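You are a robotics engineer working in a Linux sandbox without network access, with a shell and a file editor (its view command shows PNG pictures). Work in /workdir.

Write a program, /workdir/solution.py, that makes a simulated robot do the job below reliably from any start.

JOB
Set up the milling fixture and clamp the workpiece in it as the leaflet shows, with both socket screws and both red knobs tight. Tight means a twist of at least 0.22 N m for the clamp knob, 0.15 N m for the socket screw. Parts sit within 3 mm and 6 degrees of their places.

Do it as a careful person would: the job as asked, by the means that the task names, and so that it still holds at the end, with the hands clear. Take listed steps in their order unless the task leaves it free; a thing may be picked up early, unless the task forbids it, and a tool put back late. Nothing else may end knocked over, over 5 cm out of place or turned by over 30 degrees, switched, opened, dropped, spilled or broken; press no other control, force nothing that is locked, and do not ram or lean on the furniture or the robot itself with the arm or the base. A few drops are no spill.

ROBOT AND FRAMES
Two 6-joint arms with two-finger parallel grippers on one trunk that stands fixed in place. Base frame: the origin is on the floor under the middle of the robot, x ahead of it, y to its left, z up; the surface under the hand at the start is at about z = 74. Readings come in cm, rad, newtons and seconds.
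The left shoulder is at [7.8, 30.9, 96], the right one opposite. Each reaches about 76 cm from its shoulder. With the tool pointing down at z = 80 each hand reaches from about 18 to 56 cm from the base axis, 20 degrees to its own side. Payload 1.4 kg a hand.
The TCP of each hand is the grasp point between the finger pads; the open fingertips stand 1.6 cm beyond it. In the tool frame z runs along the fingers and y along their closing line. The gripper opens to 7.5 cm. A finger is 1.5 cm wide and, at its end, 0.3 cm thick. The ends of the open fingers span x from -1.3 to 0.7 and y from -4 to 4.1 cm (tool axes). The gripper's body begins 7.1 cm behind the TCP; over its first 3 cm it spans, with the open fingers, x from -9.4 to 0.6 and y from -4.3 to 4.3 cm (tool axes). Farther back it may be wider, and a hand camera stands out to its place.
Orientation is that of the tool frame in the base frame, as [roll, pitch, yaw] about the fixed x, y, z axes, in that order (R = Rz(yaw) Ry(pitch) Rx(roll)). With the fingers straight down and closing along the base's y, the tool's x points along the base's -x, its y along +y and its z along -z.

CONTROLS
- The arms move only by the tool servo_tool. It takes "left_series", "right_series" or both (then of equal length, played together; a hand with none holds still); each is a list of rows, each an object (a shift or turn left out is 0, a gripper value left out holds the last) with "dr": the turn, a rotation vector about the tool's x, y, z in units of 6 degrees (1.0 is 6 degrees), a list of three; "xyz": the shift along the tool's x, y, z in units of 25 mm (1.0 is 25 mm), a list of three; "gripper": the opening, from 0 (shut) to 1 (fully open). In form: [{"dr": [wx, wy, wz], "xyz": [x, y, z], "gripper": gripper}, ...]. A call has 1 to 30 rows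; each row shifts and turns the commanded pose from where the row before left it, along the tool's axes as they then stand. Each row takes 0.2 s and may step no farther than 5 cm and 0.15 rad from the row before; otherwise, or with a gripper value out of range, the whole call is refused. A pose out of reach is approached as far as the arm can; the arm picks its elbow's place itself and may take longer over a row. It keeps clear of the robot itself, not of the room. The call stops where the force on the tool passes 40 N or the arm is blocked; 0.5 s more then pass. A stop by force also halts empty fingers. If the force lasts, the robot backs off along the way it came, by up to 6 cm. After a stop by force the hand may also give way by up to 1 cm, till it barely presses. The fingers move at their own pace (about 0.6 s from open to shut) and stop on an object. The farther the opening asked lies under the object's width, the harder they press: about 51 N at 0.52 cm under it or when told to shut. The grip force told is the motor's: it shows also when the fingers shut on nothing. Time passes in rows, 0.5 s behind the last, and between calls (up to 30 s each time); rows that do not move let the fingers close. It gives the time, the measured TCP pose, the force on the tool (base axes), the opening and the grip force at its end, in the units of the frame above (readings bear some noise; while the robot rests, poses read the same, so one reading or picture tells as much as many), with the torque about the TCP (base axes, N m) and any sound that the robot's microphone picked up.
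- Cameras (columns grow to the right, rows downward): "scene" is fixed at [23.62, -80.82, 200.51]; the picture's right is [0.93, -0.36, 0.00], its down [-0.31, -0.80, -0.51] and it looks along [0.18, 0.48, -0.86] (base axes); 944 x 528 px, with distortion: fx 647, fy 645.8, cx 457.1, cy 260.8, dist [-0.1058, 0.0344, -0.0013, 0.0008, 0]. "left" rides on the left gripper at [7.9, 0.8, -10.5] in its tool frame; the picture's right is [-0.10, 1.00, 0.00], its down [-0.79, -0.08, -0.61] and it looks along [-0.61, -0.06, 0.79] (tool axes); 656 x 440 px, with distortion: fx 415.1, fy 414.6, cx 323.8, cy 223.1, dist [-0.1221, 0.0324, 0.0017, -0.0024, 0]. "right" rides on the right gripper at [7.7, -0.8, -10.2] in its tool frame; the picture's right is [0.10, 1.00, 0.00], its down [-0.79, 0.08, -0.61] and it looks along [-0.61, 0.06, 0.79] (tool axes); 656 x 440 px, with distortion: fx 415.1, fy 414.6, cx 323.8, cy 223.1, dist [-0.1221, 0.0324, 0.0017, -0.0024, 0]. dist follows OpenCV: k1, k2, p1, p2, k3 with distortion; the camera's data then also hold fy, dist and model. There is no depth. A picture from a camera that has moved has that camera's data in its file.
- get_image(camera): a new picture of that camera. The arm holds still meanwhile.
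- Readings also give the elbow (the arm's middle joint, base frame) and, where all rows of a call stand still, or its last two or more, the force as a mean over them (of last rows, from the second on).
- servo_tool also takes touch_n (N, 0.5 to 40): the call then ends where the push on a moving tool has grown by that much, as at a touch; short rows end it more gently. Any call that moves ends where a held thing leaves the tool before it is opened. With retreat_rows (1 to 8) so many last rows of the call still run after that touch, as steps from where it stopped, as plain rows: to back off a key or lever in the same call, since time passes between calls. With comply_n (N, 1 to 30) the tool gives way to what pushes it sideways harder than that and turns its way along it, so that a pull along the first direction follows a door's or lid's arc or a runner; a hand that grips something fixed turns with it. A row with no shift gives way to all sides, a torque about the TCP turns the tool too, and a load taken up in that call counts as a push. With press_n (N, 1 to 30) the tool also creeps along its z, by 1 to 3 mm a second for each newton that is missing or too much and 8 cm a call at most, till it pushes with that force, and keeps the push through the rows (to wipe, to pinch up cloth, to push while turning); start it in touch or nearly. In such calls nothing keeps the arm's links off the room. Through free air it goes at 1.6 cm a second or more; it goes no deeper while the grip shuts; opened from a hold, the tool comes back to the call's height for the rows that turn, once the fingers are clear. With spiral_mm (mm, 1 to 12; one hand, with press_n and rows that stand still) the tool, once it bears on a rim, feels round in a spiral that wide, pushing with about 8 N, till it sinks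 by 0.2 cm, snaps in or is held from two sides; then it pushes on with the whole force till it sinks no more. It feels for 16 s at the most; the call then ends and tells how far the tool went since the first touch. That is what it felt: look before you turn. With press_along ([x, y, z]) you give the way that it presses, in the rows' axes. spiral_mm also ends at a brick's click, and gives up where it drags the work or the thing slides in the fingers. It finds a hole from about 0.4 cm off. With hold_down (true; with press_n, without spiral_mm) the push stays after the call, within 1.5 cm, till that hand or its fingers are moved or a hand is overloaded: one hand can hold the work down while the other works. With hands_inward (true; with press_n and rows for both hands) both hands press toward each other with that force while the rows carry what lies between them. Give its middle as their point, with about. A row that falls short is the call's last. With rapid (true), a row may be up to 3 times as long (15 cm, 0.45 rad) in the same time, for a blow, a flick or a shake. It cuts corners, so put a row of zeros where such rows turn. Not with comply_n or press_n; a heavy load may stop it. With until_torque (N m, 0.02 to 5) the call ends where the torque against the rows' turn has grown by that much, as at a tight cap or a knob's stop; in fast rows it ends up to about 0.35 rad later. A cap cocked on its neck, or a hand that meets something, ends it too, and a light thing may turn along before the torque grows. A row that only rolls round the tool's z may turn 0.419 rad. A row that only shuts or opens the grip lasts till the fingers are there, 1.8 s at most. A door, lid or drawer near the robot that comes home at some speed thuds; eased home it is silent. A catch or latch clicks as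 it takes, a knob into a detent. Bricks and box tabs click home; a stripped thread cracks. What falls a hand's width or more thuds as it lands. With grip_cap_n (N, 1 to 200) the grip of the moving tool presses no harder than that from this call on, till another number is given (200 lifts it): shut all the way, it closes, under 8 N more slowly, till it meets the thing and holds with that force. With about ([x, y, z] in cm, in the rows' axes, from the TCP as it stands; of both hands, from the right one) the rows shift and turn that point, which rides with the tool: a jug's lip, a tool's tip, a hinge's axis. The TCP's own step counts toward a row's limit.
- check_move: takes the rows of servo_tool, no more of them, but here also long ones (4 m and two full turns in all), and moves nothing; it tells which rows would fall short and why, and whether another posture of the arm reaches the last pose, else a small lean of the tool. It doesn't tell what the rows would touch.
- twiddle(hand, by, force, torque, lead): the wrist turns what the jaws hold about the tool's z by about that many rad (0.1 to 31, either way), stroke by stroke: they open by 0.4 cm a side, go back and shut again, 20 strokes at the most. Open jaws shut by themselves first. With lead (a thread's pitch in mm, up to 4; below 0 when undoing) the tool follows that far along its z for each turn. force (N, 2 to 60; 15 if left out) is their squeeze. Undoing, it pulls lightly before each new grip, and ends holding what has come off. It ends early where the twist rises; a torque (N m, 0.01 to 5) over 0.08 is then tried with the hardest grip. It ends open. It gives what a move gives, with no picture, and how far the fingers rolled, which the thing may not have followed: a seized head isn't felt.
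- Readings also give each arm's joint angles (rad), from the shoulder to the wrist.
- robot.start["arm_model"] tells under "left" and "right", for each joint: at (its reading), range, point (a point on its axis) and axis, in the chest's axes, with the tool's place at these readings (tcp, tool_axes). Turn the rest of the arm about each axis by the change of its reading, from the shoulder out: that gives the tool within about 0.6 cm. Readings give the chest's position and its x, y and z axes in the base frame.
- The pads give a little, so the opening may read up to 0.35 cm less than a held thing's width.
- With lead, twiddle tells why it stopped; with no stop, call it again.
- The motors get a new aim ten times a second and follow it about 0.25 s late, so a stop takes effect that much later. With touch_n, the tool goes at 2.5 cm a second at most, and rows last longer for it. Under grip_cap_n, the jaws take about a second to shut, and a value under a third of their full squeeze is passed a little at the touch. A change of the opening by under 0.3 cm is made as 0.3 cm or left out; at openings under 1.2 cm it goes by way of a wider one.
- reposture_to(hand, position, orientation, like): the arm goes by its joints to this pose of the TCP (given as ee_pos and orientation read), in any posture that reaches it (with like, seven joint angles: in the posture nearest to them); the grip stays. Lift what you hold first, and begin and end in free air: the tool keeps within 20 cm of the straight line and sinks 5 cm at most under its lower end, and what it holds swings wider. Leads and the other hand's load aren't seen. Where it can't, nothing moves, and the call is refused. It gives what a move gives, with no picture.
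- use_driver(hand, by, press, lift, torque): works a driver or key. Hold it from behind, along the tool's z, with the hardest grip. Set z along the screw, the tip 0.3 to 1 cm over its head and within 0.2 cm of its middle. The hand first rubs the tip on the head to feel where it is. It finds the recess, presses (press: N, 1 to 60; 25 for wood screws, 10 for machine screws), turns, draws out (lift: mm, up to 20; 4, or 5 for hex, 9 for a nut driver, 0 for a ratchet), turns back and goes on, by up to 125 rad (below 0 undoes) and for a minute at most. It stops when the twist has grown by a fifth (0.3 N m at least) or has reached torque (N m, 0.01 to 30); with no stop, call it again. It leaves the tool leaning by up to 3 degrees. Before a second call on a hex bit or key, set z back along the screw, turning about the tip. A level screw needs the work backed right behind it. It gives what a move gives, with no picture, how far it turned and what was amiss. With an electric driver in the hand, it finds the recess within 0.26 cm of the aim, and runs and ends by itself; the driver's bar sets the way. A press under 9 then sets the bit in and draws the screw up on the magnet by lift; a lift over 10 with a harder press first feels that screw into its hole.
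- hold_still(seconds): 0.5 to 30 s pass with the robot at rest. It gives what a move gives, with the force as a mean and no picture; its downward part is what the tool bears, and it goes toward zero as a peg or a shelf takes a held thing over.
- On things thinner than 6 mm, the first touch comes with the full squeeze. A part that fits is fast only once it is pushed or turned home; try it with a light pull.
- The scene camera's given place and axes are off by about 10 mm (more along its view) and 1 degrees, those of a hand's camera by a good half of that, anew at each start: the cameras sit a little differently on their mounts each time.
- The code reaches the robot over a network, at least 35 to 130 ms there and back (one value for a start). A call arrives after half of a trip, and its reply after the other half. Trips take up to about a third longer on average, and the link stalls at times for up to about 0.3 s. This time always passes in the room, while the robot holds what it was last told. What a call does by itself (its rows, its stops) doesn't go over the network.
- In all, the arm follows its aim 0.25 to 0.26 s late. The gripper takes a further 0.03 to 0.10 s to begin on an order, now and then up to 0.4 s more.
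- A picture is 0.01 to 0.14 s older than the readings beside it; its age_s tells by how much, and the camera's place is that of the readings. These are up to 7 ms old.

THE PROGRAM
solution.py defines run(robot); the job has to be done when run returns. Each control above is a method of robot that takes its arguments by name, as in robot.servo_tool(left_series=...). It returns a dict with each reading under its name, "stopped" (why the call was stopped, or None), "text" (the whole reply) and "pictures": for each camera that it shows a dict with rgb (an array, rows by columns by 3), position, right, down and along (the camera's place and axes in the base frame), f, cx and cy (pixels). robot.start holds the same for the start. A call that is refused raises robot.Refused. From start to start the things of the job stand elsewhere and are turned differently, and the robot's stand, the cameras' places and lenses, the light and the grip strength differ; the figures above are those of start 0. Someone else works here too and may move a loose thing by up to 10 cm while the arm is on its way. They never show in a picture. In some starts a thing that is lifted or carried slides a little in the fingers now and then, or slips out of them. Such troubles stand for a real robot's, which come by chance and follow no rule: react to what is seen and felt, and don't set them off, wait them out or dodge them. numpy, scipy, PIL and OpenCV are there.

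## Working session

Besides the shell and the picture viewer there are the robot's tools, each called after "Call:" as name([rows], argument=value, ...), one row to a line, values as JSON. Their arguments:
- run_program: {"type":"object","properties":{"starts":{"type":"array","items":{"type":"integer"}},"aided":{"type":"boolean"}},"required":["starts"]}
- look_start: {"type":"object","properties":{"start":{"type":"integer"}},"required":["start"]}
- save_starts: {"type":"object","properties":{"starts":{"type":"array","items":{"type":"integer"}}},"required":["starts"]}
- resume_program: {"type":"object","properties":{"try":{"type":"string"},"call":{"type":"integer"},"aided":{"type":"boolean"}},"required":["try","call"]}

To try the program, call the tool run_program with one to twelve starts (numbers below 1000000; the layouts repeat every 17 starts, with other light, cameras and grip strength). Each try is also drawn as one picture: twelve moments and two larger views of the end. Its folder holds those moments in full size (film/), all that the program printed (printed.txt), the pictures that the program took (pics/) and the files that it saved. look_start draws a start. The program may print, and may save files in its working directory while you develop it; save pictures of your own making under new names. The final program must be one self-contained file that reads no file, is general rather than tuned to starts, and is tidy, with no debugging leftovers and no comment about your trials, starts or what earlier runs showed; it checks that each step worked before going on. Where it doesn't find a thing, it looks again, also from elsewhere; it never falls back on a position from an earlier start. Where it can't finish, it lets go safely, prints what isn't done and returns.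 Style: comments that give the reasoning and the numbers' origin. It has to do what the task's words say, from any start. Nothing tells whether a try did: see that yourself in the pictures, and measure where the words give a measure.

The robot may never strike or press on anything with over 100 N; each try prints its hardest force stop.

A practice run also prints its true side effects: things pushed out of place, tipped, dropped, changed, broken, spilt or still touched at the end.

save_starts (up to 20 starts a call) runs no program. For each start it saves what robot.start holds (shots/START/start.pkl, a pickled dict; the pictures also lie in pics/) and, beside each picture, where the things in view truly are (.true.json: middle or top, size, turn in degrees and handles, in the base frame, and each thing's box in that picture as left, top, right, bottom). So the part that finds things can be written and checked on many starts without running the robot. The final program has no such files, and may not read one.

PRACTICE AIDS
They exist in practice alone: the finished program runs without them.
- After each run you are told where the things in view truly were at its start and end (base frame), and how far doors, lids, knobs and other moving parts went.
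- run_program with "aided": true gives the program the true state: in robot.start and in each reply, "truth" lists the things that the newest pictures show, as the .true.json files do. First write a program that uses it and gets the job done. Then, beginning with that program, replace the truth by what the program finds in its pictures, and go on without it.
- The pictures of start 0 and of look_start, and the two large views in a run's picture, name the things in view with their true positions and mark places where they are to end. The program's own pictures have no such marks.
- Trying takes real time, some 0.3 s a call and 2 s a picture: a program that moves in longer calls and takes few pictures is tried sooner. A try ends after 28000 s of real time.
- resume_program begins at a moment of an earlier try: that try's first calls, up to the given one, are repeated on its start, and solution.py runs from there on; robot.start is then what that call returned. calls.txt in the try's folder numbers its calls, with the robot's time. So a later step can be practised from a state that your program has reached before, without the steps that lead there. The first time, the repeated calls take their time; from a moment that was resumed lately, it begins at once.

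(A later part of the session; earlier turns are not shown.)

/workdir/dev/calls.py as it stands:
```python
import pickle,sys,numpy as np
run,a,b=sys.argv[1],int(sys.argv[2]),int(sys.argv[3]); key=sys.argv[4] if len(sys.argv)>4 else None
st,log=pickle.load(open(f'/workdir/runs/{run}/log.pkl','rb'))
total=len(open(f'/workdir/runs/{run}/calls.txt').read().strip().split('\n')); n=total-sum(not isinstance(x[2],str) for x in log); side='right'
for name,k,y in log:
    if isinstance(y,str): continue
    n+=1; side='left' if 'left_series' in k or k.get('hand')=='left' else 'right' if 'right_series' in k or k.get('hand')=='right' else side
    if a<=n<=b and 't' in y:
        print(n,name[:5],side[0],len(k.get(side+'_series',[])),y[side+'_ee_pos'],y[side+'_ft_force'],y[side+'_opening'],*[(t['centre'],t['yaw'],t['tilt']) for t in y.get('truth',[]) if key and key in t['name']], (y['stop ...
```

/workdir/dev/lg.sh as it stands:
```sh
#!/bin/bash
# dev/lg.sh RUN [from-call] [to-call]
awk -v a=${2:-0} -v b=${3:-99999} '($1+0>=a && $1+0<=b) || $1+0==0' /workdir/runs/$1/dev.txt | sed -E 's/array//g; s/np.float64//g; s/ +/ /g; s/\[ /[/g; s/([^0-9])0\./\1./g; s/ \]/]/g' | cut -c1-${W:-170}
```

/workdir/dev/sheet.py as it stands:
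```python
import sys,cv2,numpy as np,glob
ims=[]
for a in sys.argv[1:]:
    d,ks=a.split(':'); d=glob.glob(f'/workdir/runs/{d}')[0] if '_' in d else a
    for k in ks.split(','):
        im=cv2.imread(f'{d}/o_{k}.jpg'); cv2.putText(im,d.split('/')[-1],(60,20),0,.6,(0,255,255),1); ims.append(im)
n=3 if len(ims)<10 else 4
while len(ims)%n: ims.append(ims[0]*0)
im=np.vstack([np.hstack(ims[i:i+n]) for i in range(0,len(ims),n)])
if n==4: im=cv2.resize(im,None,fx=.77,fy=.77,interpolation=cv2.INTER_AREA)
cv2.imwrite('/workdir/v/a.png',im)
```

Call:
run_program(starts=[17,18,19,21,22,26,28,30], aided=true)

```text
start 17: the program ran to its end; ended at 2268 s after 1220 calls; force stops 1, the hardest at 40 N; side effects: none; picture: runs/028_start17/film.png
truly, at the start (base frame, cm): rest button middle [55.9, 19.1, 75.2], turned -86.0 degrees; rest button middle [43.6, 13.3, 75.2], turned -178.0 degrees; shoulder pin middle [61.1, 23.4, 75.9], turned 106.0 degrees; shoulder pin middle [54.6, 13.1, 75.9], turned 173.0 degrees; heel post middle [32.3, 36.1, 76.1], turned 127.0 degrees; heel post middle [37.0, 10.3, 76.1], turned -26.0 degrees; tooling ball middle [62.5, 30.4, 76.1], turned -54.0 degrees; aluminum workpiece middle [62.9, 9.9, 74.9], turned -131.0 degrees; strap clamp middle [31.6, -9.9, 74.6], turned 115.0 degrees; thick washer middle [56.5, -53.5, 74.4], turned 152.0 degrees; strap clamp middle [34.8, -43.6, 74.6], turned 113.0 degrees; thick washer middle [65.0, -24.7, 74.4], turned -133.0 degrees; setting block middle [46.4, -29.9, 74.8], turned 67.0 degrees; clamp knob middle [36.5, -22.0, 75.2], turned 49.0 degrees; clamp knob middle [44.1, -41.9, 75.2], turned -138.0 degrees; socket screw middle [37.9, -29.3, 74.5], turned -153.0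 degrees
truly, at the end (base frame, cm): 
SKIP the socket screw is out of reach

start 18: the program ran to its end; ended at 3392 s after 2079 calls; force stops 0; side effects: none; picture: runs/028_start18/film.png
truly, at the start (base frame, cm): rest button middle [48.1, 43.6, 75.2], turned 163.0 degrees; rest button middle [50.8, 52.1, 75.2], turned -52.0 degrees; shoulder pin middle [59.5, 23.9, 75.9], turned -45.0 degrees; shoulder pin middle [36.4, 21.4, 75.9], turned -6.0 degrees; heel post middle [53.0, 33.4, 76.1], turned -62.0 degrees; heel post middle [32.5, 18.8, 76.1], turned 40.0 degrees; tooling ball middle [59.8, 10.3, 76.1], turned -5.0 degrees; aluminum workpiece middle [68.3, 36.8, 74.9], turned -128.0 degrees; strap clamp middle [35.1, 0.0, 74.6], turned -11.0 degrees; thick washer middle [47.4, -29.9, 74.4], turned -118.0 degrees; strap clamp middle [41.4, -12.9, 74.6], turned 136.0 degrees; thick washer middle [47.0, -36.1, 74.4], turned -166.0 degrees; setting block middle [39.5, 9.6, 74.8], turned -101.0 degrees; clamp knob middle [31.4, -29.1, 75.2], turned -1.0 degrees; clamp knob middle [36.8, -23.2, 75.2], turned 19.0 degrees; socket screw middle [68.0, -35.8, 74.5], turned -28.0 degrees
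truly, at the end (base frame, cm): shoulder pin middle [45.2, 1.2, 76.7], turned -68.0 degrees; heel post middle [46.7, -5.8, 76.9], turned 70.0 degrees; tooling ball middle [53.3, -0.8, 76.9], turned 74.0 degrees; aluminum workpiece middle [46.7, 5.0, 78.1], turned 90.0 degrees; strap clamp middle [46.8, 13.0, 80.8], turned 90.0 degrees; thick washer middle [47.4, -29.9, 74.4], turned -118.0 degrees; strap clamp middle [46.6, 13.0, 79.6], turned 90.0 degrees; thick washer middle [47.0, -36.1, 74.4], turned -166.0 degrees; setting block middle [53.6, 10.4, 76.8], turned -66.0 degrees; clamp knob middle [31.4, -29.1, 75.2], turned -1.0 degrees; clamp knob middle [36.8, -23.2, 75.2], turned 19.0 degrees; socket screw middle [68.0, -35.8, 74.5], turned -28.0 degrees; socket screw middle [49.0, 13.9, 76.5], turned 101.0 degrees; yellow hex key middle [55.3, -32.9, 79.5], turned 0.0 degrees; key block middle [55.2, -27.9, 75.5], turned -90.0 degrees; plug block middle [36.5, 36.6, 75.0], turned -107.0 degrees
SKIP the socket screw is out of reach
SKIP the socket screw is out of reach
Trouble('the strap clamp is out of reach')

start 19: the program ran to its end; ended at 1698 s after 999 calls; force stops 0; side effects: none; picture: runs/028_start19/film.png
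truly, at the start (base frame, cm): rest button middle [44.9, 10.5, 75.2], turned 15.0 degrees; rest button middle [49.3, 12.2, 75.2], turned 18.0 degrees; shoulder pin middle [27.0, -6.5, 75.9], turned 65.0 degrees; shoulder pin middle [52.5, 3.0, 75.9], turned 97.0 degrees; heel post middle [58.2, 0.6, 76.1], turned 33.0 degrees; heel post middle [44.4, 5.2, 76.1], turned -66.0 degrees; tooling ball middle [42.6, 20.0, 76.1], turned -49.0 degrees; aluminum workpiece middle [55.3, 25.3, 74.9], turned -112.0 degrees; strap clamp middle [29.7, -23.7, 74.6], turned -20.0 degrees; strap clamp middle [27.1, -46.3, 74.6], turned -66.0 degrees; thick washer middle [34.8, -48.2, 74.4], turned 97.0 degrees; setting block middle [55.4, -7.1, 74.8], turned 59.0 degrees; clamp knob middle [66.3, -30.7, 75.2], turned -147.0 degrees; socket screw middle [54.9, -19.3, 74.5], turned -41.0 degrees; socket screw middle [34.1, -36.8, 74.5], turned -97.0 degrees; yellow hex key middle [42.0, -50.4, 79.5], turned 2.0 degrees
truly, at the end (base frame, cm): shoulder pin middle [40.2, -18.8, 76.7], turned 11.0 degrees; shoulder pin middle [43.2, -11.2, 76.7], turned 142.0 degrees; heel post middle [41.7, -25.8, 76.9], turned 78.0 degrees; heel post middle [41.7, -4.2, 76.9], turned -21.0 degrees; tooling ball middle [48.3, -20.8, 76.9], turned -47.0 degrees; aluminum workpiece middle [41.7, -15.0, 78.1], turned 90.0 degrees; strap clamp middle [29.7, -23.7, 74.6], turned -20.0 degrees; thick washer middle [48.3, -65.5, 74.4], turned 173.0 degrees; strap clamp middle [27.1, -46.3, 74.6], turned -66.0 degrees; thick washer middle [34.8, -48.2, 74.4], turned 97.0 degrees; setting block middle [49.9, -11.7, 77.2], turned -114.0 degrees; clamp knob middle [48.1, -58.8, 75.2], turned -27.0 degrees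; clamp knob middle [66.3, -30.7, 75.2], turned -147.0 degrees; yellow hex key middle [42.0, -50.4, 79.5], turned 2.0 degrees; key block middle [41.8, -45.4, 75.5], turned -88.0 degrees; plug block middle [35.0, 15.0, 75.0], turned -90.0 degrees
SKIP no socket screw is found
Trouble('the strap clamp is out of reach')

start 21: the program ran to its end; ended at 2570 s after 1362 calls; force stops 0; side effects: none; picture: runs/028_start21/film.png
truly, at the start (base frame, cm): rest button middle [61.3, 13.2, 75.2], turned 100.0 degrees; rest button middle [24.0, 21.3, 75.2], turned 17.0 degrees; shoulder pin middle [33.3, 5.3, 75.9], turned 175.0 degrees; shoulder pin middle [52.3, 21.8, 75.9], turned -83.0 degrees; heel post middle [29.3, 5.6, 76.1], turned 91.0 degrees; heel post middle [24.0, 4.1, 76.1], turned -130.0 degrees; tooling ball middle [26.4, 0.5, 76.1], turned 107.0 degrees; aluminum workpiece middle [51.4, 12.2, 74.9], turned -47.0 degrees; strap clamp middle [26.7, -8.2, 74.6], turned -78.0 degrees; thick washer middle [58.9, -23.0, 74.4], turned -52.0 degrees; strap clamp middle [37.0, -62.4, 74.6], turned 28.0 degrees; thick washer middle [42.5, -39.0, 74.4], turned 105.0 degrees; setting block middle [44.0, -29.3, 74.8], turned 10.0 degrees; clamp knob middle [30.2, -47.4, 75.2], turned 160.0 degrees; clamp knob middle [27.7, -23.8, 75.2], turned 19.0 degrees; socket screw middle [46.0, -53.1, 74.5], turned -29.0 degrees
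truly, at the end (base frame, cm): shoulder pin middle [43.2, -6.2, 76.7], turned 98.0 degrees; shoulder pin middle [40.2, -13.8, 76.7], turned -114.0 degrees; heel post middle [41.7, -20.8, 76.9], turned -160.0 degrees; tooling ball middle [48.3, -15.8, 76.9], turned -27.0 degrees; aluminum workpiece middle [41.7, -10.0, 78.1], turned -90.0 degrees; strap clamp middle [41.6, -18.0, 79.6], turned -90.0 degrees; thick washer middle [41.7, -2.2, 80.6], turned -6.0 degrees; strap clamp middle [41.7, -2.0, 79.6], turned 90.0 degrees; thick washer middle [41.7, -17.8, 80.6], turned 89.0 degrees; setting block middle [48.3, -5.4, 76.8], turned 93.0 degrees; clamp knob middle [41.7, -2.2, 82.2], turned 158.0 degrees; clamp knob middle [41.7, -17.8, 82.2], turned 41.0 degrees; socket screw middle [48.3, -3.6, 76.9], turned -90.0 degrees; socket screw middle [48.3, -7.2, 76.9], turned -163.0 degrees

start 22: the program ran to its end; ended at 1744 s after 982 calls; force stops 0; side effects: none; picture: runs/028_start22/film.png
truly, at the start (base frame, cm): rest button middle [31.7, 6.7, 75.2], turned 179.0 degrees; rest button middle [31.4, -19.8, 75.2], turned 24.0 degrees; shoulder pin middle [30.1, 2.6, 75.9], turned -107.0 degrees; shoulder pin middle [39.3, 36.7, 75.9], turned -80.0 degrees; heel post middle [46.4, 13.0, 76.1], turned 105.0 degrees; heel post middle [33.3, 11.6, 76.1], turned 69.0 degrees; tooling ball middle [58.9, -3.9, 76.1], turned 54.0 degrees; aluminum workpiece middle [54.6, 17.2, 74.9], turned -116.0 degrees; strap clamp middle [61.5, -31.5, 74.6], turned -46.0 degrees; strap clamp middle [39.6, -26.6, 74.6], turned -83.0 degrees; thick washer middle [28.3, -30.7, 74.4], turned 7.0 degrees; clamp knob middle [41.9, -48.2, 75.2],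 turned 105.0 degrees; clamp knob middle [39.5, -35.5, 75.2], turned 40.0 degrees; socket screw middle [29.2, -11.1, 74.5], turned 175.0 degrees; socket screw middle [59.0, -17.6, 74.5], turned -158.0 degrees; yellow hex key middle [50.2, -35.6, 79.5], turned -7.0 degrees
truly, at the end (base frame, cm): shoulder pin middle [43.2, -1.2, 76.7], turned -3.0 degrees; shoulder pin middle [40.2, -8.8, 76.7], turned 159.0 degrees; heel post middle [41.7, 5.8, 76.9], turned 76.0 degrees; heel post middle [41.7, -15.8, 76.9], turned 99.0 degrees; tooling ball middle [48.3, -10.8, 76.9], turned 68.0 degrees; aluminum workpiece middle [41.7, -5.0, 78.1], turned 90.0 degrees; strap clamp middle [61.5, -31.5, 74.6], turned -46.0 degrees; thick washer middle [33.8, -48.8, 74.4], turned -158.0 degrees; strap clamp middle [41.6, 3.0, 79.6], turned 90.0 degrees; thick washer middle [28.3, -30.7, 74.4], turned 7.0 degrees; setting block middle [48.3, -0.5, 76.8], turned -90.0 degrees; clamp knob middle [41.9, -48.2, 75.2], turned 105.0 degrees; clamp knob middle [39.5, -35.5, 75.2], turned 40.0 degrees; socket screw middle [48.3, 1.4, 76.9], turned 166.0 degrees; socket screw middle [48.3, -2.2, 76.9], turned -99.0 degrees; key block middle [50.8, -30.7, 75.5], turned -97.0 degrees
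Trouble('the strap clamp is out of reach')

start 26: the program ran to its end; ended at 1037 s after 638 calls; force stops 0; side effects: none; picture: runs/028_start26/film.png
truly, at the start (base frame, cm): rest button middle [44.1, 15.7, 75.2], turned -60.0 degrees; rest button middle [36.7, 0.1, 75.2], turned -71.0 degrees; shoulder pin middle [55.7, 22.1, 75.9], turned 135.0 degrees; shoulder pin middle [61.6, 10.7, 75.9], turned -131.0 degrees; heel post middle [36.9, 24.0, 76.1], turned 145.0 degrees; heel post middle [35.3, 30.4, 76.1], turned 138.0 degrees; tooling ball middle [35.8, 34.4, 76.1], turned -30.0 degrees; aluminum workpiece middle [66.5, 20.6, 74.9], turned 119.0 degrees; strap clamp middle [42.7, -20.5, 74.6], turned 158.0 degrees; thick washer middle [68.7, -11.8, 74.4], turned -102.0 degrees; strap clamp middle [38.2, 6.6, 74.6], turned -154.0 degrees; thick washer middle [49.3, -32.6, 74.4], turned -120.0 degrees; setting block middle [51.8, -20.1, 74.8], turned 166.0 degrees; clamp knob middle [42.4, -11.6, 75.2], turned 87.0 degrees; socket screw middle [55.6, -53.5, 74.5], turned -103.0 degrees; socket screw middle [65.1, -3.8, 74.5], turned -49.0 degrees
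truly, at the end (base frame, cm): shoulder pin middle [53.2, 3.8, 76.7], turned 150.0 degrees; shoulder pin middle [50.2, -3.8, 76.7], turned -177.0 degrees; heel post middle [51.7, 10.8, 76.9], turned -34.0 degrees; heel post middle [51.7, -10.8, 76.9], turned -132.0 degrees; tooling ball middle [58.3, -5.8, 76.9], turned -136.0 degrees; aluminum workpiece middle [51.7, 0.0, 78.1], turned 90.0 degrees; strap clamp middle [42.7, -20.5, 74.6], turned 158.0 degrees; thick washer middle [68.7, -11.8, 74.4], turned -102.0 degrees; strap clamp middle [38.2, 6.6, 74.6], turned -154.0 degrees; thick washer middle [49.3, -32.6, 74.4], turned -120.0 degrees; setting block middle [57.8, 0.0, 76.8], turned 60.0 degrees; clamp knob middle [40.8, -57.9, 75.2], turned 159.0 degrees; clamp knob middle [42.4, -11.6, 75.2], turned 87.0 degrees; socket screw middle [59.6, 6.0, 76.5], turned 69.0 degrees; socket screw middle [65.1, -3.8, 74.5], turned -49.0 degrees; plug block middle [45.0, 30.0, 75.0], turned -90.0 degrees
SKIP the socket screw is out of reach
SKIP the socket screw is out of reach
Trouble('the strap clamp is out of reach')

start 28: the program ran to its end; ended at 1616 s after 999 calls; force stops 0; side effects: none; picture: runs/028_start28/film.png
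truly, at the start (base frame, cm): rest button middle [52.2, 49.7, 75.2], turned -152.0 degrees; rest button middle [29.8, 37.1, 75.2], turned 149.0 degrees; shoulder pin middle [46.2, 27.9, 76.7], turned -120.0 degrees; shoulder pin middle [47.9, 54.4, 75.9], turned 139.0 degrees; heel post middle [32.7, 7.2, 76.1], turned -118.0 degrees; heel post middle [55.7, 41.0, 76.1], turned -139.0 degrees; tooling ball middle [34.1, 11.7, 76.1], turned 87.0 degrees; aluminum workpiece middle [54.9, 31.5, 74.9], turned 93.0 degrees; strap clamp middle [37.4, -42.7, 74.6], turned -67.0 degrees; thick washer middle [36.5, -29.4, 74.4], turned 83.0 degrees; strap clamp middle [33.0, -2.1, 74.6], turned 0.0 degrees; thick washer middle [33.2, -33.9, 74.4], turned -126.0 degrees; setting block middle [61.5, 10.5, 74.8], turned 37.0 degrees; clamp knob middle [41.3, -14.5, 75.2], turned -65.0 degrees; clamp knob middle [47.8, -35.3, 75.2], turned 16.0 degrees; socket screw middle [64.8, -13.9, 74.5], turned -86.0 degrees
truly, at the end (base frame, cm): shoulder pin middle [48.2, 8.8, 76.7], turned 108.0 degrees; tooling ball middle [53.3, -0.8, 76.9], turned 60.0 degrees; aluminum workpiece middle [46.7, 5.0, 78.1], turned -90.0 degrees; strap clamp middle [37.4, -42.7, 74.6], turned -67.0 degrees; strap clamp middle [46.7, 12.9, 79.6], turned 90.0 degrees; setting block middle [52.6, -4.6, 76.8], turned 93.0 degrees; clamp knob middle [47.8, -35.3, 75.2], turned 16.0 degrees; socket screw middle [55.1, 12.8, 76.5], turned 171.0 degrees; socket screw middle [53.3, 11.4, 77.4], turned 15.0 degrees; plug block middle [41.5, 32.8, 75.0], turned -96.0 degrees
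SKIP the socket screw is out of reach
Trouble('the strap clamp is out of reach')

start 30: the program ran to its end; ended at 1610 s after 923 calls; force stops 0; side effects: none; picture: runs/028_start30/film.png
truly, at the start (base frame, cm): rest button middle [43.4, 16.3, 75.2], turned 148.0 degrees; rest button middle [25.1, 14.8, 75.2], turned 128.0 degrees; shoulder pin middle [35.9, 40.2, 75.9], turned -1.0 degrees; shoulder pin middle [33.3, 12.4, 75.9], turned 75.0 degrees; heel post middle [51.5, 2.0, 76.1], turned -6.0 degrees; heel post middle [27.8, -7.0, 76.1], turned 19.0 degrees; tooling ball middle [27.2, 25.4, 76.1], turned -2.0 degrees; aluminum workpiece middle [47.4, 28.1, 74.9], turned -148.0 degrees; strap clamp middle [35.0, -53.4, 74.6], turned -72.0 degrees; thick washer middle [38.4, -26.9, 74.4], turned 156.0 degrees; strap clamp middle [26.9, 3.9, 74.6], turned 60.0 degrees; thick washer middle [34.4, -22.1, 74.4], turned -20.0 degrees; setting block middle [55.5, -20.3, 74.8], turned -100.0 degrees; clamp knob middle [41.4, -43.9, 75.2], turned -177.0 degrees; clamp knob middle [34.6, -43.8, 75.2], turned 28.0 degrees; socket screw middle [28.4, -20.7, 74.5], turned 170.0 degrees
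truly, at the end (base frame, cm): rest button middle [40.2, -1.2, 76.0], turned -150.0 degrees; shoulder pin middle [40.2, -8.8, 76.7], turned -2.0 degrees; shoulder pin middle [43.2, -1.2, 76.7], turned 44.0 degrees; heel post middle [41.7, -15.8, 76.9], turned 54.0 degrees; heel post middle [41.7, 5.8, 76.9], turned 31.0 degrees; tooling ball middle [48.3, -10.8, 76.9], turned 42.0 degrees; aluminum workpiece middle [41.7, -4.9, 78.1], turned 90.0 degrees; strap clamp middle [33.9, 9.3, 75.5], turned 30.0 degrees; thick washer middle [38.4, -26.9, 74.4], turned 156.0 degrees; strap clamp middle [34.3, 11.4, 74.6], turned 26.0 degrees; thick washer middle [34.4, -22.1, 74.4], turned -20.0 degrees; setting block middle [48.7, -0.4, 76.8], turned -76.0 degrees; clamp knob middle [41.4, -43.9, 75.2], turned -177.0 degrees; clamp knob middle [34.6, -43.8, 75.2], turned 28.0 degrees; socket screw middle [48.3, 1.4, 77.4], turned -108.0 degrees; socket screw middle [61.9, -22.7, 74.5], turned -27.0 degrees
SKIP the socket screw is out of reach
Trouble('the strap clamp is out of reach')
```

```bash
cd /workdir; ls runs | tail -9; for s in 17 18 19 22 26 28 30; do echo "== $s"; grep -E "ck |TROUBLE|SKIP|survey|Trouble|STOPPED" runs/028_start$s/dev.txt | sed -E 's/array//g; s/ +/ /g; s/== ck [0-9]+//' | cut -c1-60 | awk '{printf "%s | ", $0} END {print ""}' | cut -c1-900; done
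```

```text
027_start4
028_start17
028_start18
028_start19
028_start21
028_start22
028_start26
028_start28
028_start30
== 17
 131 212 survey [('p knob', 0.8, ([ -2.8, -36.8, -0.8])), (' |  131 212  setting block |  137 258 take setting block right cost 1.5 r0 lean 30 q [0.8 |  160 295 check 0.78 [-0.22 0. ] 0.55 ERR[-0.02 0. 0. ] y91 t |  160 295  socket screw |  186 340 check 0.47 [0. 0.04] 0.00 #9 |  209 385 block 0.31 [-0.22 0. ] #10 |  209 385  socket screw |  209 385 SKIP the socket screw is out of reach |  209 385  shoulder pin |  241 439 check 0.56 [ 0.09 -0.01] 0.00 #14 |  241 439  shoulder pin |  269 488 check 0.49 [-0.04 0.03] 0.00 #18 |  269 488  rest button |  306 548 check 0.55 [-0.06 0.02] 0.00 #24 |  306 548  rest button |  354 629 check 0.54 [-0.02 0.03] 0.00 #29 |  354 629  tooling ball |  453 781 STOPPED stopped in row 5 (left hand): the force on  |  453 781 TROUBLE the hand met something on its way |  494 859 check 0.60 [0. 0.01] 0.00 #41 |  494 859  heel post |  531 922 check 0.60 [-0. 0.02
== 18
 136 217 survey [('p knob', 0.82, ([-10. , -28.3, -0.8])), ( |  136 217  setting block |  141 257 take setting block left cost 2.1 r0 lean 30 q [0.83 |  172 301 check 0.77 [-0.16 -0.11] -0.04 ERR[-0.06 -0.01 0. ] |  172 301  socket screw |  234 425 check 0.027532766 [ 0.18 -0.54] 0.00 ERR[ 1.08 -0.3 |  237 431 check 0.021955132 [0.64 0.49] 0.00 ERR[ 1.54 0.69 - |  240 435 check 0.56 [-1.07 -0.37] 0.00 ERR[-0.17 -0.17 -0.1  |  319 559 TROUBLE the socket screw won't go in |  395 689 TROUBLE the socket screw won't go in |  487 838 TROUBLE the socket screw won't go in |  582 985 TROUBLE the socket screw won't go in |  691 1152 TROUBLE the socket screw won't go in |  773 1286 TROUBLE the socket screw won't go in |  856 1422 TROUBLE the socket screw won't go in |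  938 1558 TROUBLE the socket screw won't go in | 1026 1701 check 0.07787372 [-0.47 0.56] 0.00 ERR[ 0.13 1.36  | 1029 1707 check 0.40
== 19
 136 213 survey [('p knob', 0.81, ([ 6.4, -43.9, -0.8])), (' |  136 213  setting block |  144 263 take setting block right cost 1.5 r0 lean 24 q [0.8 |  172 303 check 0.65 [-0.21 -0.1 ] -2.69 ERR[-0.01 -0. 0. ] y |  172 303  socket screw |  225 408 check 0.25 [-0.07 -0.08] 0.00 ERR[ 9.53 -3.48 0.9 ] |  228 414 check 0.28 [-0.16 0.23] 0.00 ERR[ 9.44 -3.17 0.9 ]  |  231 420 check 0.04745927 [-0.16 0.28] 0.00 ERR[ 9.44 -3.12  |  253 463 survey [] |  303 559 check 0.65 [0. 0.01] 0.00 ERR[ 0. 0.01 -0. ] y-60 t |  322 594 block 0.26 [-0.21 -0.1 ] ERR[-1.81 1.2 -0.4 ] y-114 |  322 594  socket screw |  451 785 survey [] |  577 979 survey [] |  577 979 SKIP no socket screw is found |  577 979  shoulder pin |  594 1016 STOPPED stopped in row 9 (right hand): the held th |  594 1016 TROUBLE the shoulder pin slipped out of the finger |  609 1040 survey [('er pin', 0.46, ([-6.1, 5.6, -1.2])), ('e |  6
== 22
 128 201 survey [('p knob', 0.81, ([ -2.1, -30.6, -0.8])), ( |  128 201  setting block |  134 245 take setting block right cost 1.5 r0 lean 24 q [0.0 |  147 262 survey [(' block', 0.77, ([ -2.2, -36.7, -1.2]))] |  152 272 take setting block right cost 1.4 r0 lean 24 q [0.8 |  203 342 check 0.66 [ 0.08 -0.07] -0.22 ERR[-0.02 0.03 0. ]  |  203 342  socket screw |  240 408 check 0.67 [ 0.01 -0. ] 0.00 ERR[ 0.01 -0. -0. ] y- |  263 450 block 0.66 [-0.86 0.17] ERR[ 0.04 -0.03 0. ] y-115  |  263 450  socket screw |  320 555 check 0.55 [ 0.02 -0.03] 0.00 ERR[ 0.02 -3.63 -0. ] |  320 555  turn |  467 851  turn |  621 1138  shoulder pin |  654 1190 check 0.52 [-0.01 0.01] 0.00 ERR[-0.01 0.01 0.05]  |  654 1190  shoulder pin |  686 1241 check 0.46 [-0.02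 0.02] 0.00 ERR[-0.02 0.02 0.05]  |  686 1241  rest button |  717 1286 check 0.51 [-0.05 -0. ] 0.00 ERR[-0.05 -0. 0. ] y1 |  717 1286  rest button
== 26
 133 208 survey [('p knob', 0.79, ([-15.4, -50.4, -0.8])), ( |  133 208  setting block |  139 256 take setting block right cost 5.0 r0 lean 42 q [0.7 |  193 330 check 0.78 [-0.79 -0.08] -0.25 ERR[0.01 0.02 0. ] y |  196 334 check 0.79 [-0.8 -0.1] 0.18 ERR[-0. 0. 0.] y90 t0 # |  199 338 check 0.77 [-0.81 -0.06] -0.22 ERR[-0.01 0.04 0. ]  |  206 356 take setting block left cost 1.7 r0 lean 29 q [0.71 |  260 426 check 0.78 [-0.12 -0. ] 0.37 ERR[-0.02 -0. 0. ] y91 |  260 426  socket screw |  338 558 check 0.08357955 [0.12 0.3 ] 0.00 ERR[-1.18 0.7 0.9 |  341 563 check 0.019152885 [-0.06 0.45] 0.00 ERR[-1.36 0.85  |  344 569 check 0.32 [-0.34 -0.87] 0.00 ERR[-1.64 -0.47 0.9 ] |  357 586 survey [(' screw', 0.56, ([ 8.6, 5.1, -0.8])), (' s |  357 586 SKIP the socket screw is out of reach |  357 586  socket screw |  357 586 SKIP the socket screw is out of reach |  357 586  shoulder pin |  391 643
== 28
 139 216 survey [('p knob', 0.81, ([ 1.4, -40.5, -0.8])), (' |  139 216  setting block |  144 255 take setting block left cost 2.6 r0 lean 36 q [0.84 |  184 310 check 0.67 [-0.24 -0.13] 0.06 ERR[ 0.06 -0.03 0. ]  |  187 314 check 0.68 [-0.25 -0.12] -0.16 ERR[ 0.05 -0.02 0. ] |  190 318 check 0.64 [-0.24 -0.13] -0.05 ERR[ 0.06 -0.03 0. ] |  195 326 take setting block left cost 1.4 r0 lean 24 q [0.81 |  219 360 check 0.71 [-0.16 0.02] -0.01 ERR[ 0.04 -0.08 0. ]  |  219 360  socket screw |  234 400 TROUBLE travel stopped |  238 404 TROUBLE travel stopped |  241 407 TROUBLE travel stopped |  242 408 TROUBLE the arm is stopped on its way |  245 413 TROUBLE travel stopped |  248 417 TROUBLE travel stopped |  251 420 TROUBLE travel stopped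 |  254 424 TROUBLE travel stopped |  257 427 TROUBLE travel stopped |  260 431 TROUBLE travel stopped |  301 501 check 0.07167929 [0. 0.] 0.00 ERR[-1.3 -1.4 
== 30
 131 211 survey [('p knob', 0.8, ([ -0.3, -39. , -0.8])), (' |  131 211  setting block |  138 258 take setting block right cost 1.4 r0 lean 23 q [0.8 |  172 305 check 0.77 [-0.07 0.08] -0.63 ERR[ 0.03 -0.02 0. ]  |  172 305  socket screw |  250 442 TROUBLE the socket screw won't go in |  253 450 TROUBLE travel stopped |  256 454 TROUBLE travel stopped |  259 460 TROUBLE travel stopped |  337 592 TROUBLE the socket screw won't go in |  420 727 check 0.66 [ 0.01 -0.02] 0.00 ERR[ 0.01 -0.02 -0. ] |  439 759 block 0.85 [ 0.37 -0.02] ERR[-0.03 -0.02 0. ] y-76  |  439 759  socket screw |  439 759 SKIP the socket screw is out of reach |  439 759  shoulder pin |  472 824 check 0.09108416 [-0. -0.] 0.00 ERR[-0. -0. 0.05] y |  475 828 check 0.49 [-0.02 -0.01] 0.00 ERR[-0.02 -0.01 0.05] |  475 828  shoulder pin |  502 882 check 0.56 [-0.04 0.03] 0.00 ERR[-0.04 0.03 0.05] y |  502 882  rest button |
```

View /workdir/runs/028_start21/film.png

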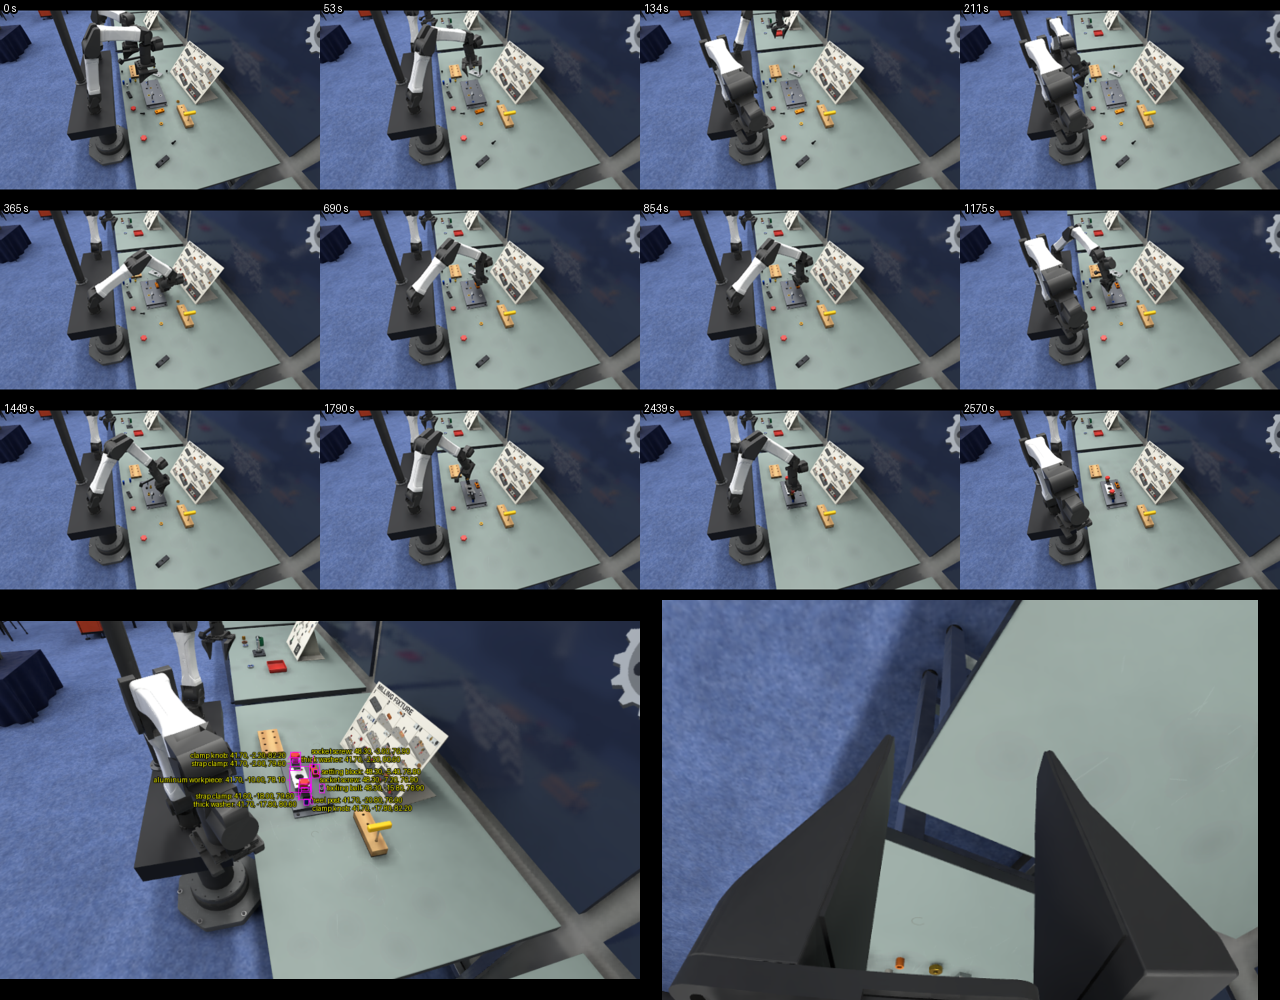

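```bash
cd /workdir && W=135 dev/lg.sh 028_start18 172 285; echo; W=135 dev/lg.sh 028_start19 172 231; echo;  W=135 dev/lg.sh 028_start26 260 344
```

```text
 172 301 check .77 [-.16 -.11] -.04 ERR[-.06 -.01 .] y-90 t0 #6
 172 301 == ck 172 socket screw
 179 324 take socket screw right cost 14.5 r1 lean 30 q [.69 .69 .21] off [-.21 -.02 .08] ERR[-.18 -.11 .18] y47 t81 #7
 183 331 grip miss [-.03 .06 -.05] opening 2.86
 188 342 hand .84 [-.25 .27 -18.82] reg 0 .00 [. . .] at ERR[-.01 .19 .15] y158 t83 #8
 190 346 laid [.14 .11 .03 -.01 -.01 -.01]
 201 374 take socket screw left cost 3.8 r0 lean 39 q [.77 .75 .29] off [.23 -.14 .19] ERR[-36.92 27.77 .3] y-28 t81 #9
 207 384 grip miss [.05 -.07 .06] opening 1.15
 213 398 hand .83 [-.23 -.05 -6.22] reg 198 .86 [.02 -.1 .] at [-.13 .12 1.32] ERR[.05 .04 .11] y73 t2 #10
 221 408 poise 8 [-.06 -.05] [-.9 . .1] 1.05
 223 410 hand .86 [-. .14 1.38] reg 188 .78 [-. -.27 -.05] at [.2 -.2 .51] ERR[.06 .05 -.1] y73 t6 #11
 225 413 poise 2 [-.02 -.03] [-.6 .2 .1] 1.36
 226 415 probe [-.09 -.19 -.19] [-.9 -1.3 .9]
 227 418 probe [-.51 -. -.94] [-1.4 .2 -.7]
 229 420 hand 1.00 [-.01 .01 .01] reg 0 .00 [-. -.27 -.05] at ERR[-.03 -.11 -.14] y73 t5 #12
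 234 425 check .027532766 [.18 -.54] .00 ERR[1.08 -.34 -.1] y72 t9 #13
 237 431 check .021955132 [.64 .49] .00 ERR[1.54 .69 -.1] y72 t9 #14
 240 435 check .56 [-1.07 -.37] .00 ERR[-.17 -.17 -.1] y72 t9 #15
 245 444 take socket screw left cost 2.4 r0 lean 30 q [.58 .51 .49] off [.06 .04 .12] ERR[-.11 -.13 .02] y72 t9 #16
 250 453 grip miss [.08 .03 .03] opening 1.15
 255 460 hand .40 [-.32 .17 -6.53] reg 79 .57 [.02 -.08 -.12] at [-. -.03 1.16] ERR[.05 -.1 -.04] y73 t8 #17
 259 465 poise 4 [.03 -.01] [-.4 -.8 -.2] .77
 261 467 hand .38 [-.04 .05 -.38] reg 81 .59 [-.03 -.03 -.13] at [.08 -.18 .43] ERR[.04 -.06 .03] y72 t5 #18
 261 467 poise 0 [-.02 .03] [-.4 -.7 .] .78
 262 469 probe [-.04 -.08 -.] [-2.5 .6 3.4]
 263 472 probe [-.03 -.12 .] [-1.6 -.2 3.4]
 267 478 hand .45 [-. -.02 -.37] reg 70 .65 [-.04 -.06 -.12] at [.08 .04 1.51] ERR[.03 -.04 .01] y72 t4 #19
 277 490 poise 10 [-.04 .03] [.4 -.4 -.1] 1.21
 278 493 probe [-.02 -.18 .06] [-1.4 .8 4.1]
 279 496 probe [-.01 -.23 .05] [-3.9 1. 4.3]
 283 502 hand .59 [.02 -.05 -.2] reg 64 .93 [-.08 -.06 -.12] at [.41 -.26 1.76] ERR[.06 .02 .06] y72 t5 #20
 File "solution.py", line 2356, in guarded
 try: f()
 ~^^
 File "solution.py", line 2377, in job
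 c=DEV['cell']=Job(robot); c.look_around(); c.work(); checkpoint(c,'end'); c.stand_clear()
 ~~~~~~^^
 File "solution.py", line 2272, in work
 self.fill(seat)
 ~~~~~~~~~^^^^^^
 File "solution.py", line 2257, in fill
 move = self.next_move(seat)
 File "solution.py", line 2224, in next_move
 raise Trouble(f"the {seat.shape.name} is out of reach")
<run_path>.Trouble: the strap clamp is out of reach


 172 303 check .65 [-.21 -.1] -2.69 ERR[-.01 -. .] y88 t0 #6
 172 303 == ck 172 socket screw
 177 320 take socket screw right cost 13.1 r1 lean 9 q [.7 .7 .47] off [.07 . .05] ERR[-20.86 -17.44 .15] y-41 t81 #7
 182 328 grip miss [-.05 .22 .04] opening 1.16
 187 339 hand .60 [-.02 -.19 3.23] reg 0 .00 [-. . -.] at ERR[-24.34 18.22 1.37] y-41 t81 #8
 189 343 laid [.16 .06 .23 . -.01 -.]
 200 369 take socket screw left cost 4.8 r0 lean 39 q [.79 .78 .26] off [-.02 .11 .11] ERR[.05 .27 .22] y-44 t81 #9
 204 376 grip miss [-.01 -.02 .1] opening 1.16
 210 390 hand 1.00 [.18 .04 4.31] reg 230 .77 [.08 .08 .1] at [.23 -.32 1.94] ERR[-.07 -.02 .63] y92 t2 #10
 213 394 poise 3 [-.03 .03] [. -.5 -.2] .73
 215 396 hand .91 [-.12 -.1 -3.04] reg 162 .64 [.14 .14 .11] at [.16 -.1 .44] ERR[-.11 .02 .74] y92 t6 #11
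 217 399 poise 2 [. .01] [.3 -.6 .1] 1.31
 218 401 probe [-.36 .06 -.88] [-2.1 .9 .4]
 220 403 hand 1.00 [.09 -. 1.44] reg 0 .00 [.14 .14 .11] at ERR[-. .04 .74] y92 t3 #12
 225 408 check .25 [-.07 -.08] .00 ERR[9.53 -3.48 .9] y94 t82 #13
 228 414 check .28 [-.16 .23] .00 ERR[9.44 -3.17 .9] y94 t82 #14
 231 420 check .04745927 [-.16 .28] .00 ERR[9.44 -3.12 .9] y94 t82 #15
 File "solution.py", line 2356, in guarded
 try: f()
 ~^^
 File "solution.py", line 2377, in job
 c=DEV['cell']=Job(robot); c.look_around(); c.work(); checkpoint(c,'end'); c.stand_clear()
 ~~~~~~^^
 File "solution.py", line 2272, in work
 self.fill(seat)
 ~~~~~~~~~^^^^^^
 File "solution.py", line 2257, in fill
 move = self.next_move(seat)
 File "solution.py", line 2224, in next_move
 raise Trouble(f"the {seat.shape.name} is out of reach")
<run_path>.Trouble: the strap clamp is out of reach


 260 426 check .78 [-.12 -.] .37 ERR[-.02 -. .] y91 t0 #16
 260 426 == ck 260 socket screw
 266 446 take socket screw right cost 12.7 r1 lean 21 q [.69 .69 .24] off [-.08 -.01 .16] ERR[-.23 -.18 .27] y-103 t81 #17
 270 452 grip miss [.26 -. .17] opening 1.17
 276 465 hand .63 [-.03 -.05 -.48] reg 0 .00 [-. . -.] at ERR[.12 .07 .13] y-75 t81 #18
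 278 469 laid [-.19 .04 .07 . -.01 .]
 287 492 take socket screw left cost 3.8 r0 lean 33 q [.69 .69 .25] off [-.18 -.23 .22] ERR[-.07 .01 .32] y-76 t81 #19
 292 500 grip miss [-.06 -.07 -.07] opening 1.16
 297 511 hand .70 [-.18 -.13 -6.85] reg 228 .78 [-.15 .16 .13] at [-.67 .39 .99] ERR[.03 .09 .17] y62 t2 #20
 300 514 poise 3 [-.01 .01] [-.7 -.3 -.] 1.35
 302 516 hand .73 [.19 .24 6.28] reg 246 .79 [-.15 .08 .04] at [.29 -.44 .94] ERR[.04 .04 .13] y61 t7 #21
 313 529 poise 11 [-.03 -.02] [-. .1 .1] 1.60
 315 531 hand .86 [-.07 .08 -.4] reg 238 .80 [-.13 .18 -.05] at [.41 -.06 1.08] ERR[.06 -.07 -.03] y61 t1 #22
 315 531 poise 0 [.05 .01] [.6 -.2 -.] 1.40
 316 533 probe [-.04 -.02 -.6] [. -.3 -.2]
 317 534 down [.72 -.11 1.07] [-3.2 -.7 1.9]
 319 536 hand .93 [-.07 .08 -.39] reg 0 .00 [-.13 .18 -.05] at ERR[.02 -.1 -.15] y61 t1 #23
 322 539 hand .88 [-.04 .07 .01] reg 236 .79 [-.16 .19 -.17] at [.87 -.25 1.06] ERR[-. -.09 -.24] y61 t2 #24
 329 547 poise 7 [-.07 -.02] [.7 -.9 .2] 1.27
 330 550 probe [-.18 .03 -.42] [-1.4 -1. 1.8]
 331 551 down [-.24 -. .4] [-1.7 .6 3.2]
 333 552 hand .98 [-.07 -.04 -1.69] reg 0 .00 [-.16 .19 -.17] at ERR[-.08 .01 -.42] y61 t1 #25
 338 558 check .08357955 [.12 .3] .00 ERR[-1.18 .7 .9] y69 t79 #26
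 341 563 check .019152885 [-.06 .45] .00 ERR[-1.36 .85 .9] y69 t79 #27
 344 569 check .32 [-.34 -.87] .00 ERR[-1.64 -.47 .9] y69 t79 #28
 File "solution.py", line 2356, in guarded
 try: f()
 ~^^
 File "solution.py", line 2377, in job
 c=DEV['cell']=Job(robot); c.look_around(); c.work(); checkpoint(c,'end'); c.stand_clear()
 ~~~~~~^^
 File "solution.py", line 2272, in work
 self.fill(seat)
 ~~~~~~~~~^^^^^^
 File "solution.py", line 2257, in fill
 move = self.next_move(seat)
 File "solution.py", line 2224, in next_move
 raise Trouble(f"the {seat.shape.name} is out of reach")
<run_path>.Trouble: the strap clamp is out of reach
```

```bash
cd /workdir && sed -i 's/ || $1+0==0//' dev/lg.sh; W=135 dev/lg.sh 028_start19 253 322; python3 dev/calls.py 028_start22 243 263 setting | cut -c1-130; python3 dev/sheet.py 028_start19:10,11,12,19,20,21
```

```text
 253 463 survey []
 258 480 take socket screw right cost 13.2 r1 lean 9 q [.78 .78 .42] off [.14 .14 .08] ERR[.04 .06 .18] y-41 t81 #16
 265 490 grip miss [-.06 -.18 .35] opening 1.19
 271 506 hand .69 [-.02 .03 -.04] reg 0 .00 [-. . -.] at ERR[.07 .13 .24] y-178 t82 #17
 273 509 laid [-.12 . .15 -.01 .01 .]
 281 522 take socket screw right cost 4.5 r0 lean 39 q [.79 .79 .26] off [.07 -.17 .14] ERR[.06 .04 .25] y-179 t81 #18
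 287 532 grip miss [.01 .15 .05] opening 1.16
 293 547 hand .84 [.13 -.09 3.17] reg 200 .78 [-.11 .02 .05] at [.01 -.25 1.64] ERR[-. -.01 .54] y-56 t2 #19
 295 549 poise 2 [.01 -.04] [.5 .1 .1] .94
 296 552 probe [-.39 -.11 -.68] [-.6 -.1 1.]
 298 553 hand .92 [.04 -.07 -.07] reg 0 .00 [-.11 .02 .05] at ERR[-. .09 .71] y-56 t4 #20
 303 559 check .65 [. .01] .00 ERR[. .01 -.] y-60 t0 #21
 303 559 sweep socket screw right 234 lean 0
 315 585 pull .04 [1.4 1.4 -2.]
 322 594 block .26 [-.21 -.1] ERR[-1.81 1.2 -.4] y-114 t90 #22
 322 594 == ck 322 socket screw
243 servo l 9 [49.32, 1.0, 83.44] [-2.4, 1.4, 0.2] 2.67 ([48.4, -0.4, 76.8], -89.0, 0) 
244 servo l 8 [48.24, 1.32, 81.98] [2.8, -1.7, -0.9] 2.67 ([48.4, -0.4, 76.8], -89.0, 0) 
245 hold_ l 0 [48.24, 1.31, 82.0] [2.9, -1.8, -0.8] 2.67 ([48.4, -0.4, 76.8], -89.0, 0) 
247 servo l 6 [48.0, 1.4, 80.16] [-0.3, 0.1, -0.4] 2.67 ([48.4, -0.4, 76.8], -89.0, 0) 
248 servo l 3 [48.27, 1.06, 80.74] [1.2, -0.1, -0.7] 2.67 ([48.4, -0.4, 76.8], -89.0, 0) 
249 servo l 3 [48.07, 1.41, 80.73] [0.1, 0.4, 0.1] 2.67 ([48.4, -0.4, 76.8], -89.0, 0) 
250 servo l 3 [48.63, 1.01, 81.31] [0.2, -0.3, -0.1] 2.67 ([48.4, -0.4, 76.8], -89.0, 0) 
251 servo l 3 [48.24, 1.25, 81.36] [-0.3, 0.2, -1.0] 2.67 ([48.4, -0.4, 76.8], -89.0, 0) 
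252 servo l 3 [48.47, 1.1, 81.39] [0.8, -0.5, -0.2] 2.67 ([48.4, -0.4, 76.8], -89.0, 0) 
253 servo l 8 [47.93, 1.42, 79.49] [-2.7, 1.8, 0.2] 2.67 ([47.4, -0.2, 76.8], -115.0, 0) 
254 servo l 1 [48.06, 1.39, 79.47] [-5.0, 3.3, 0.6] 1.16 ([47.4, -0.2, 76.8], -115.0, 0) 
255 servo l 16 [48.22, 1.33, 79.59] [1.8, -1.4, -1.7] 1.16 ([47.4, -0.2, 76.8], -115.0, 0) 
256 servo l 5 [48.21, 1.36, 79.66] [-1.5, 2.8, -13.0] 1.16 ([47.4, -0.2, 76.8], -115.0, 0) 
257 servo l 3 [48.18, 1.33, 79.52] [1.5, 1.2, -1.0] 1.16 ([47.4, -0.2, 76.8], -115.0, 0) 
258 servo l 3 [48.18, 1.34, 79.53] [-1.7, 3.0, -2.9] 1.16 ([47.4, -0.2, 76.8], -115.0, 0) 
259 servo l 1 [48.25, 1.06, 79.74] [1.2, -0.5, -0.2] 2.67 ([47.4, -0.2, 76.8], -115.0, 0) 
260 servo l 7 [48.64, 0.67, 83.55] [-0.6, 0.3, -1.6] 2.67 ([47.4, -0.2, 76.8], -115.0, 0) 
261 servo l 19 [46.85, -1.53, 84.16] [-3.2, 2.9, -0.7] 2.67 ([47.4, -0.2, 76.8], -115.0, 0) 
262 hold_ l 0 [46.82, -1.57, 84.31] [-4.2, 4.5, -0.6] 2.67 ([47.4, -0.2, 76.8], -115.0, 0) 
```

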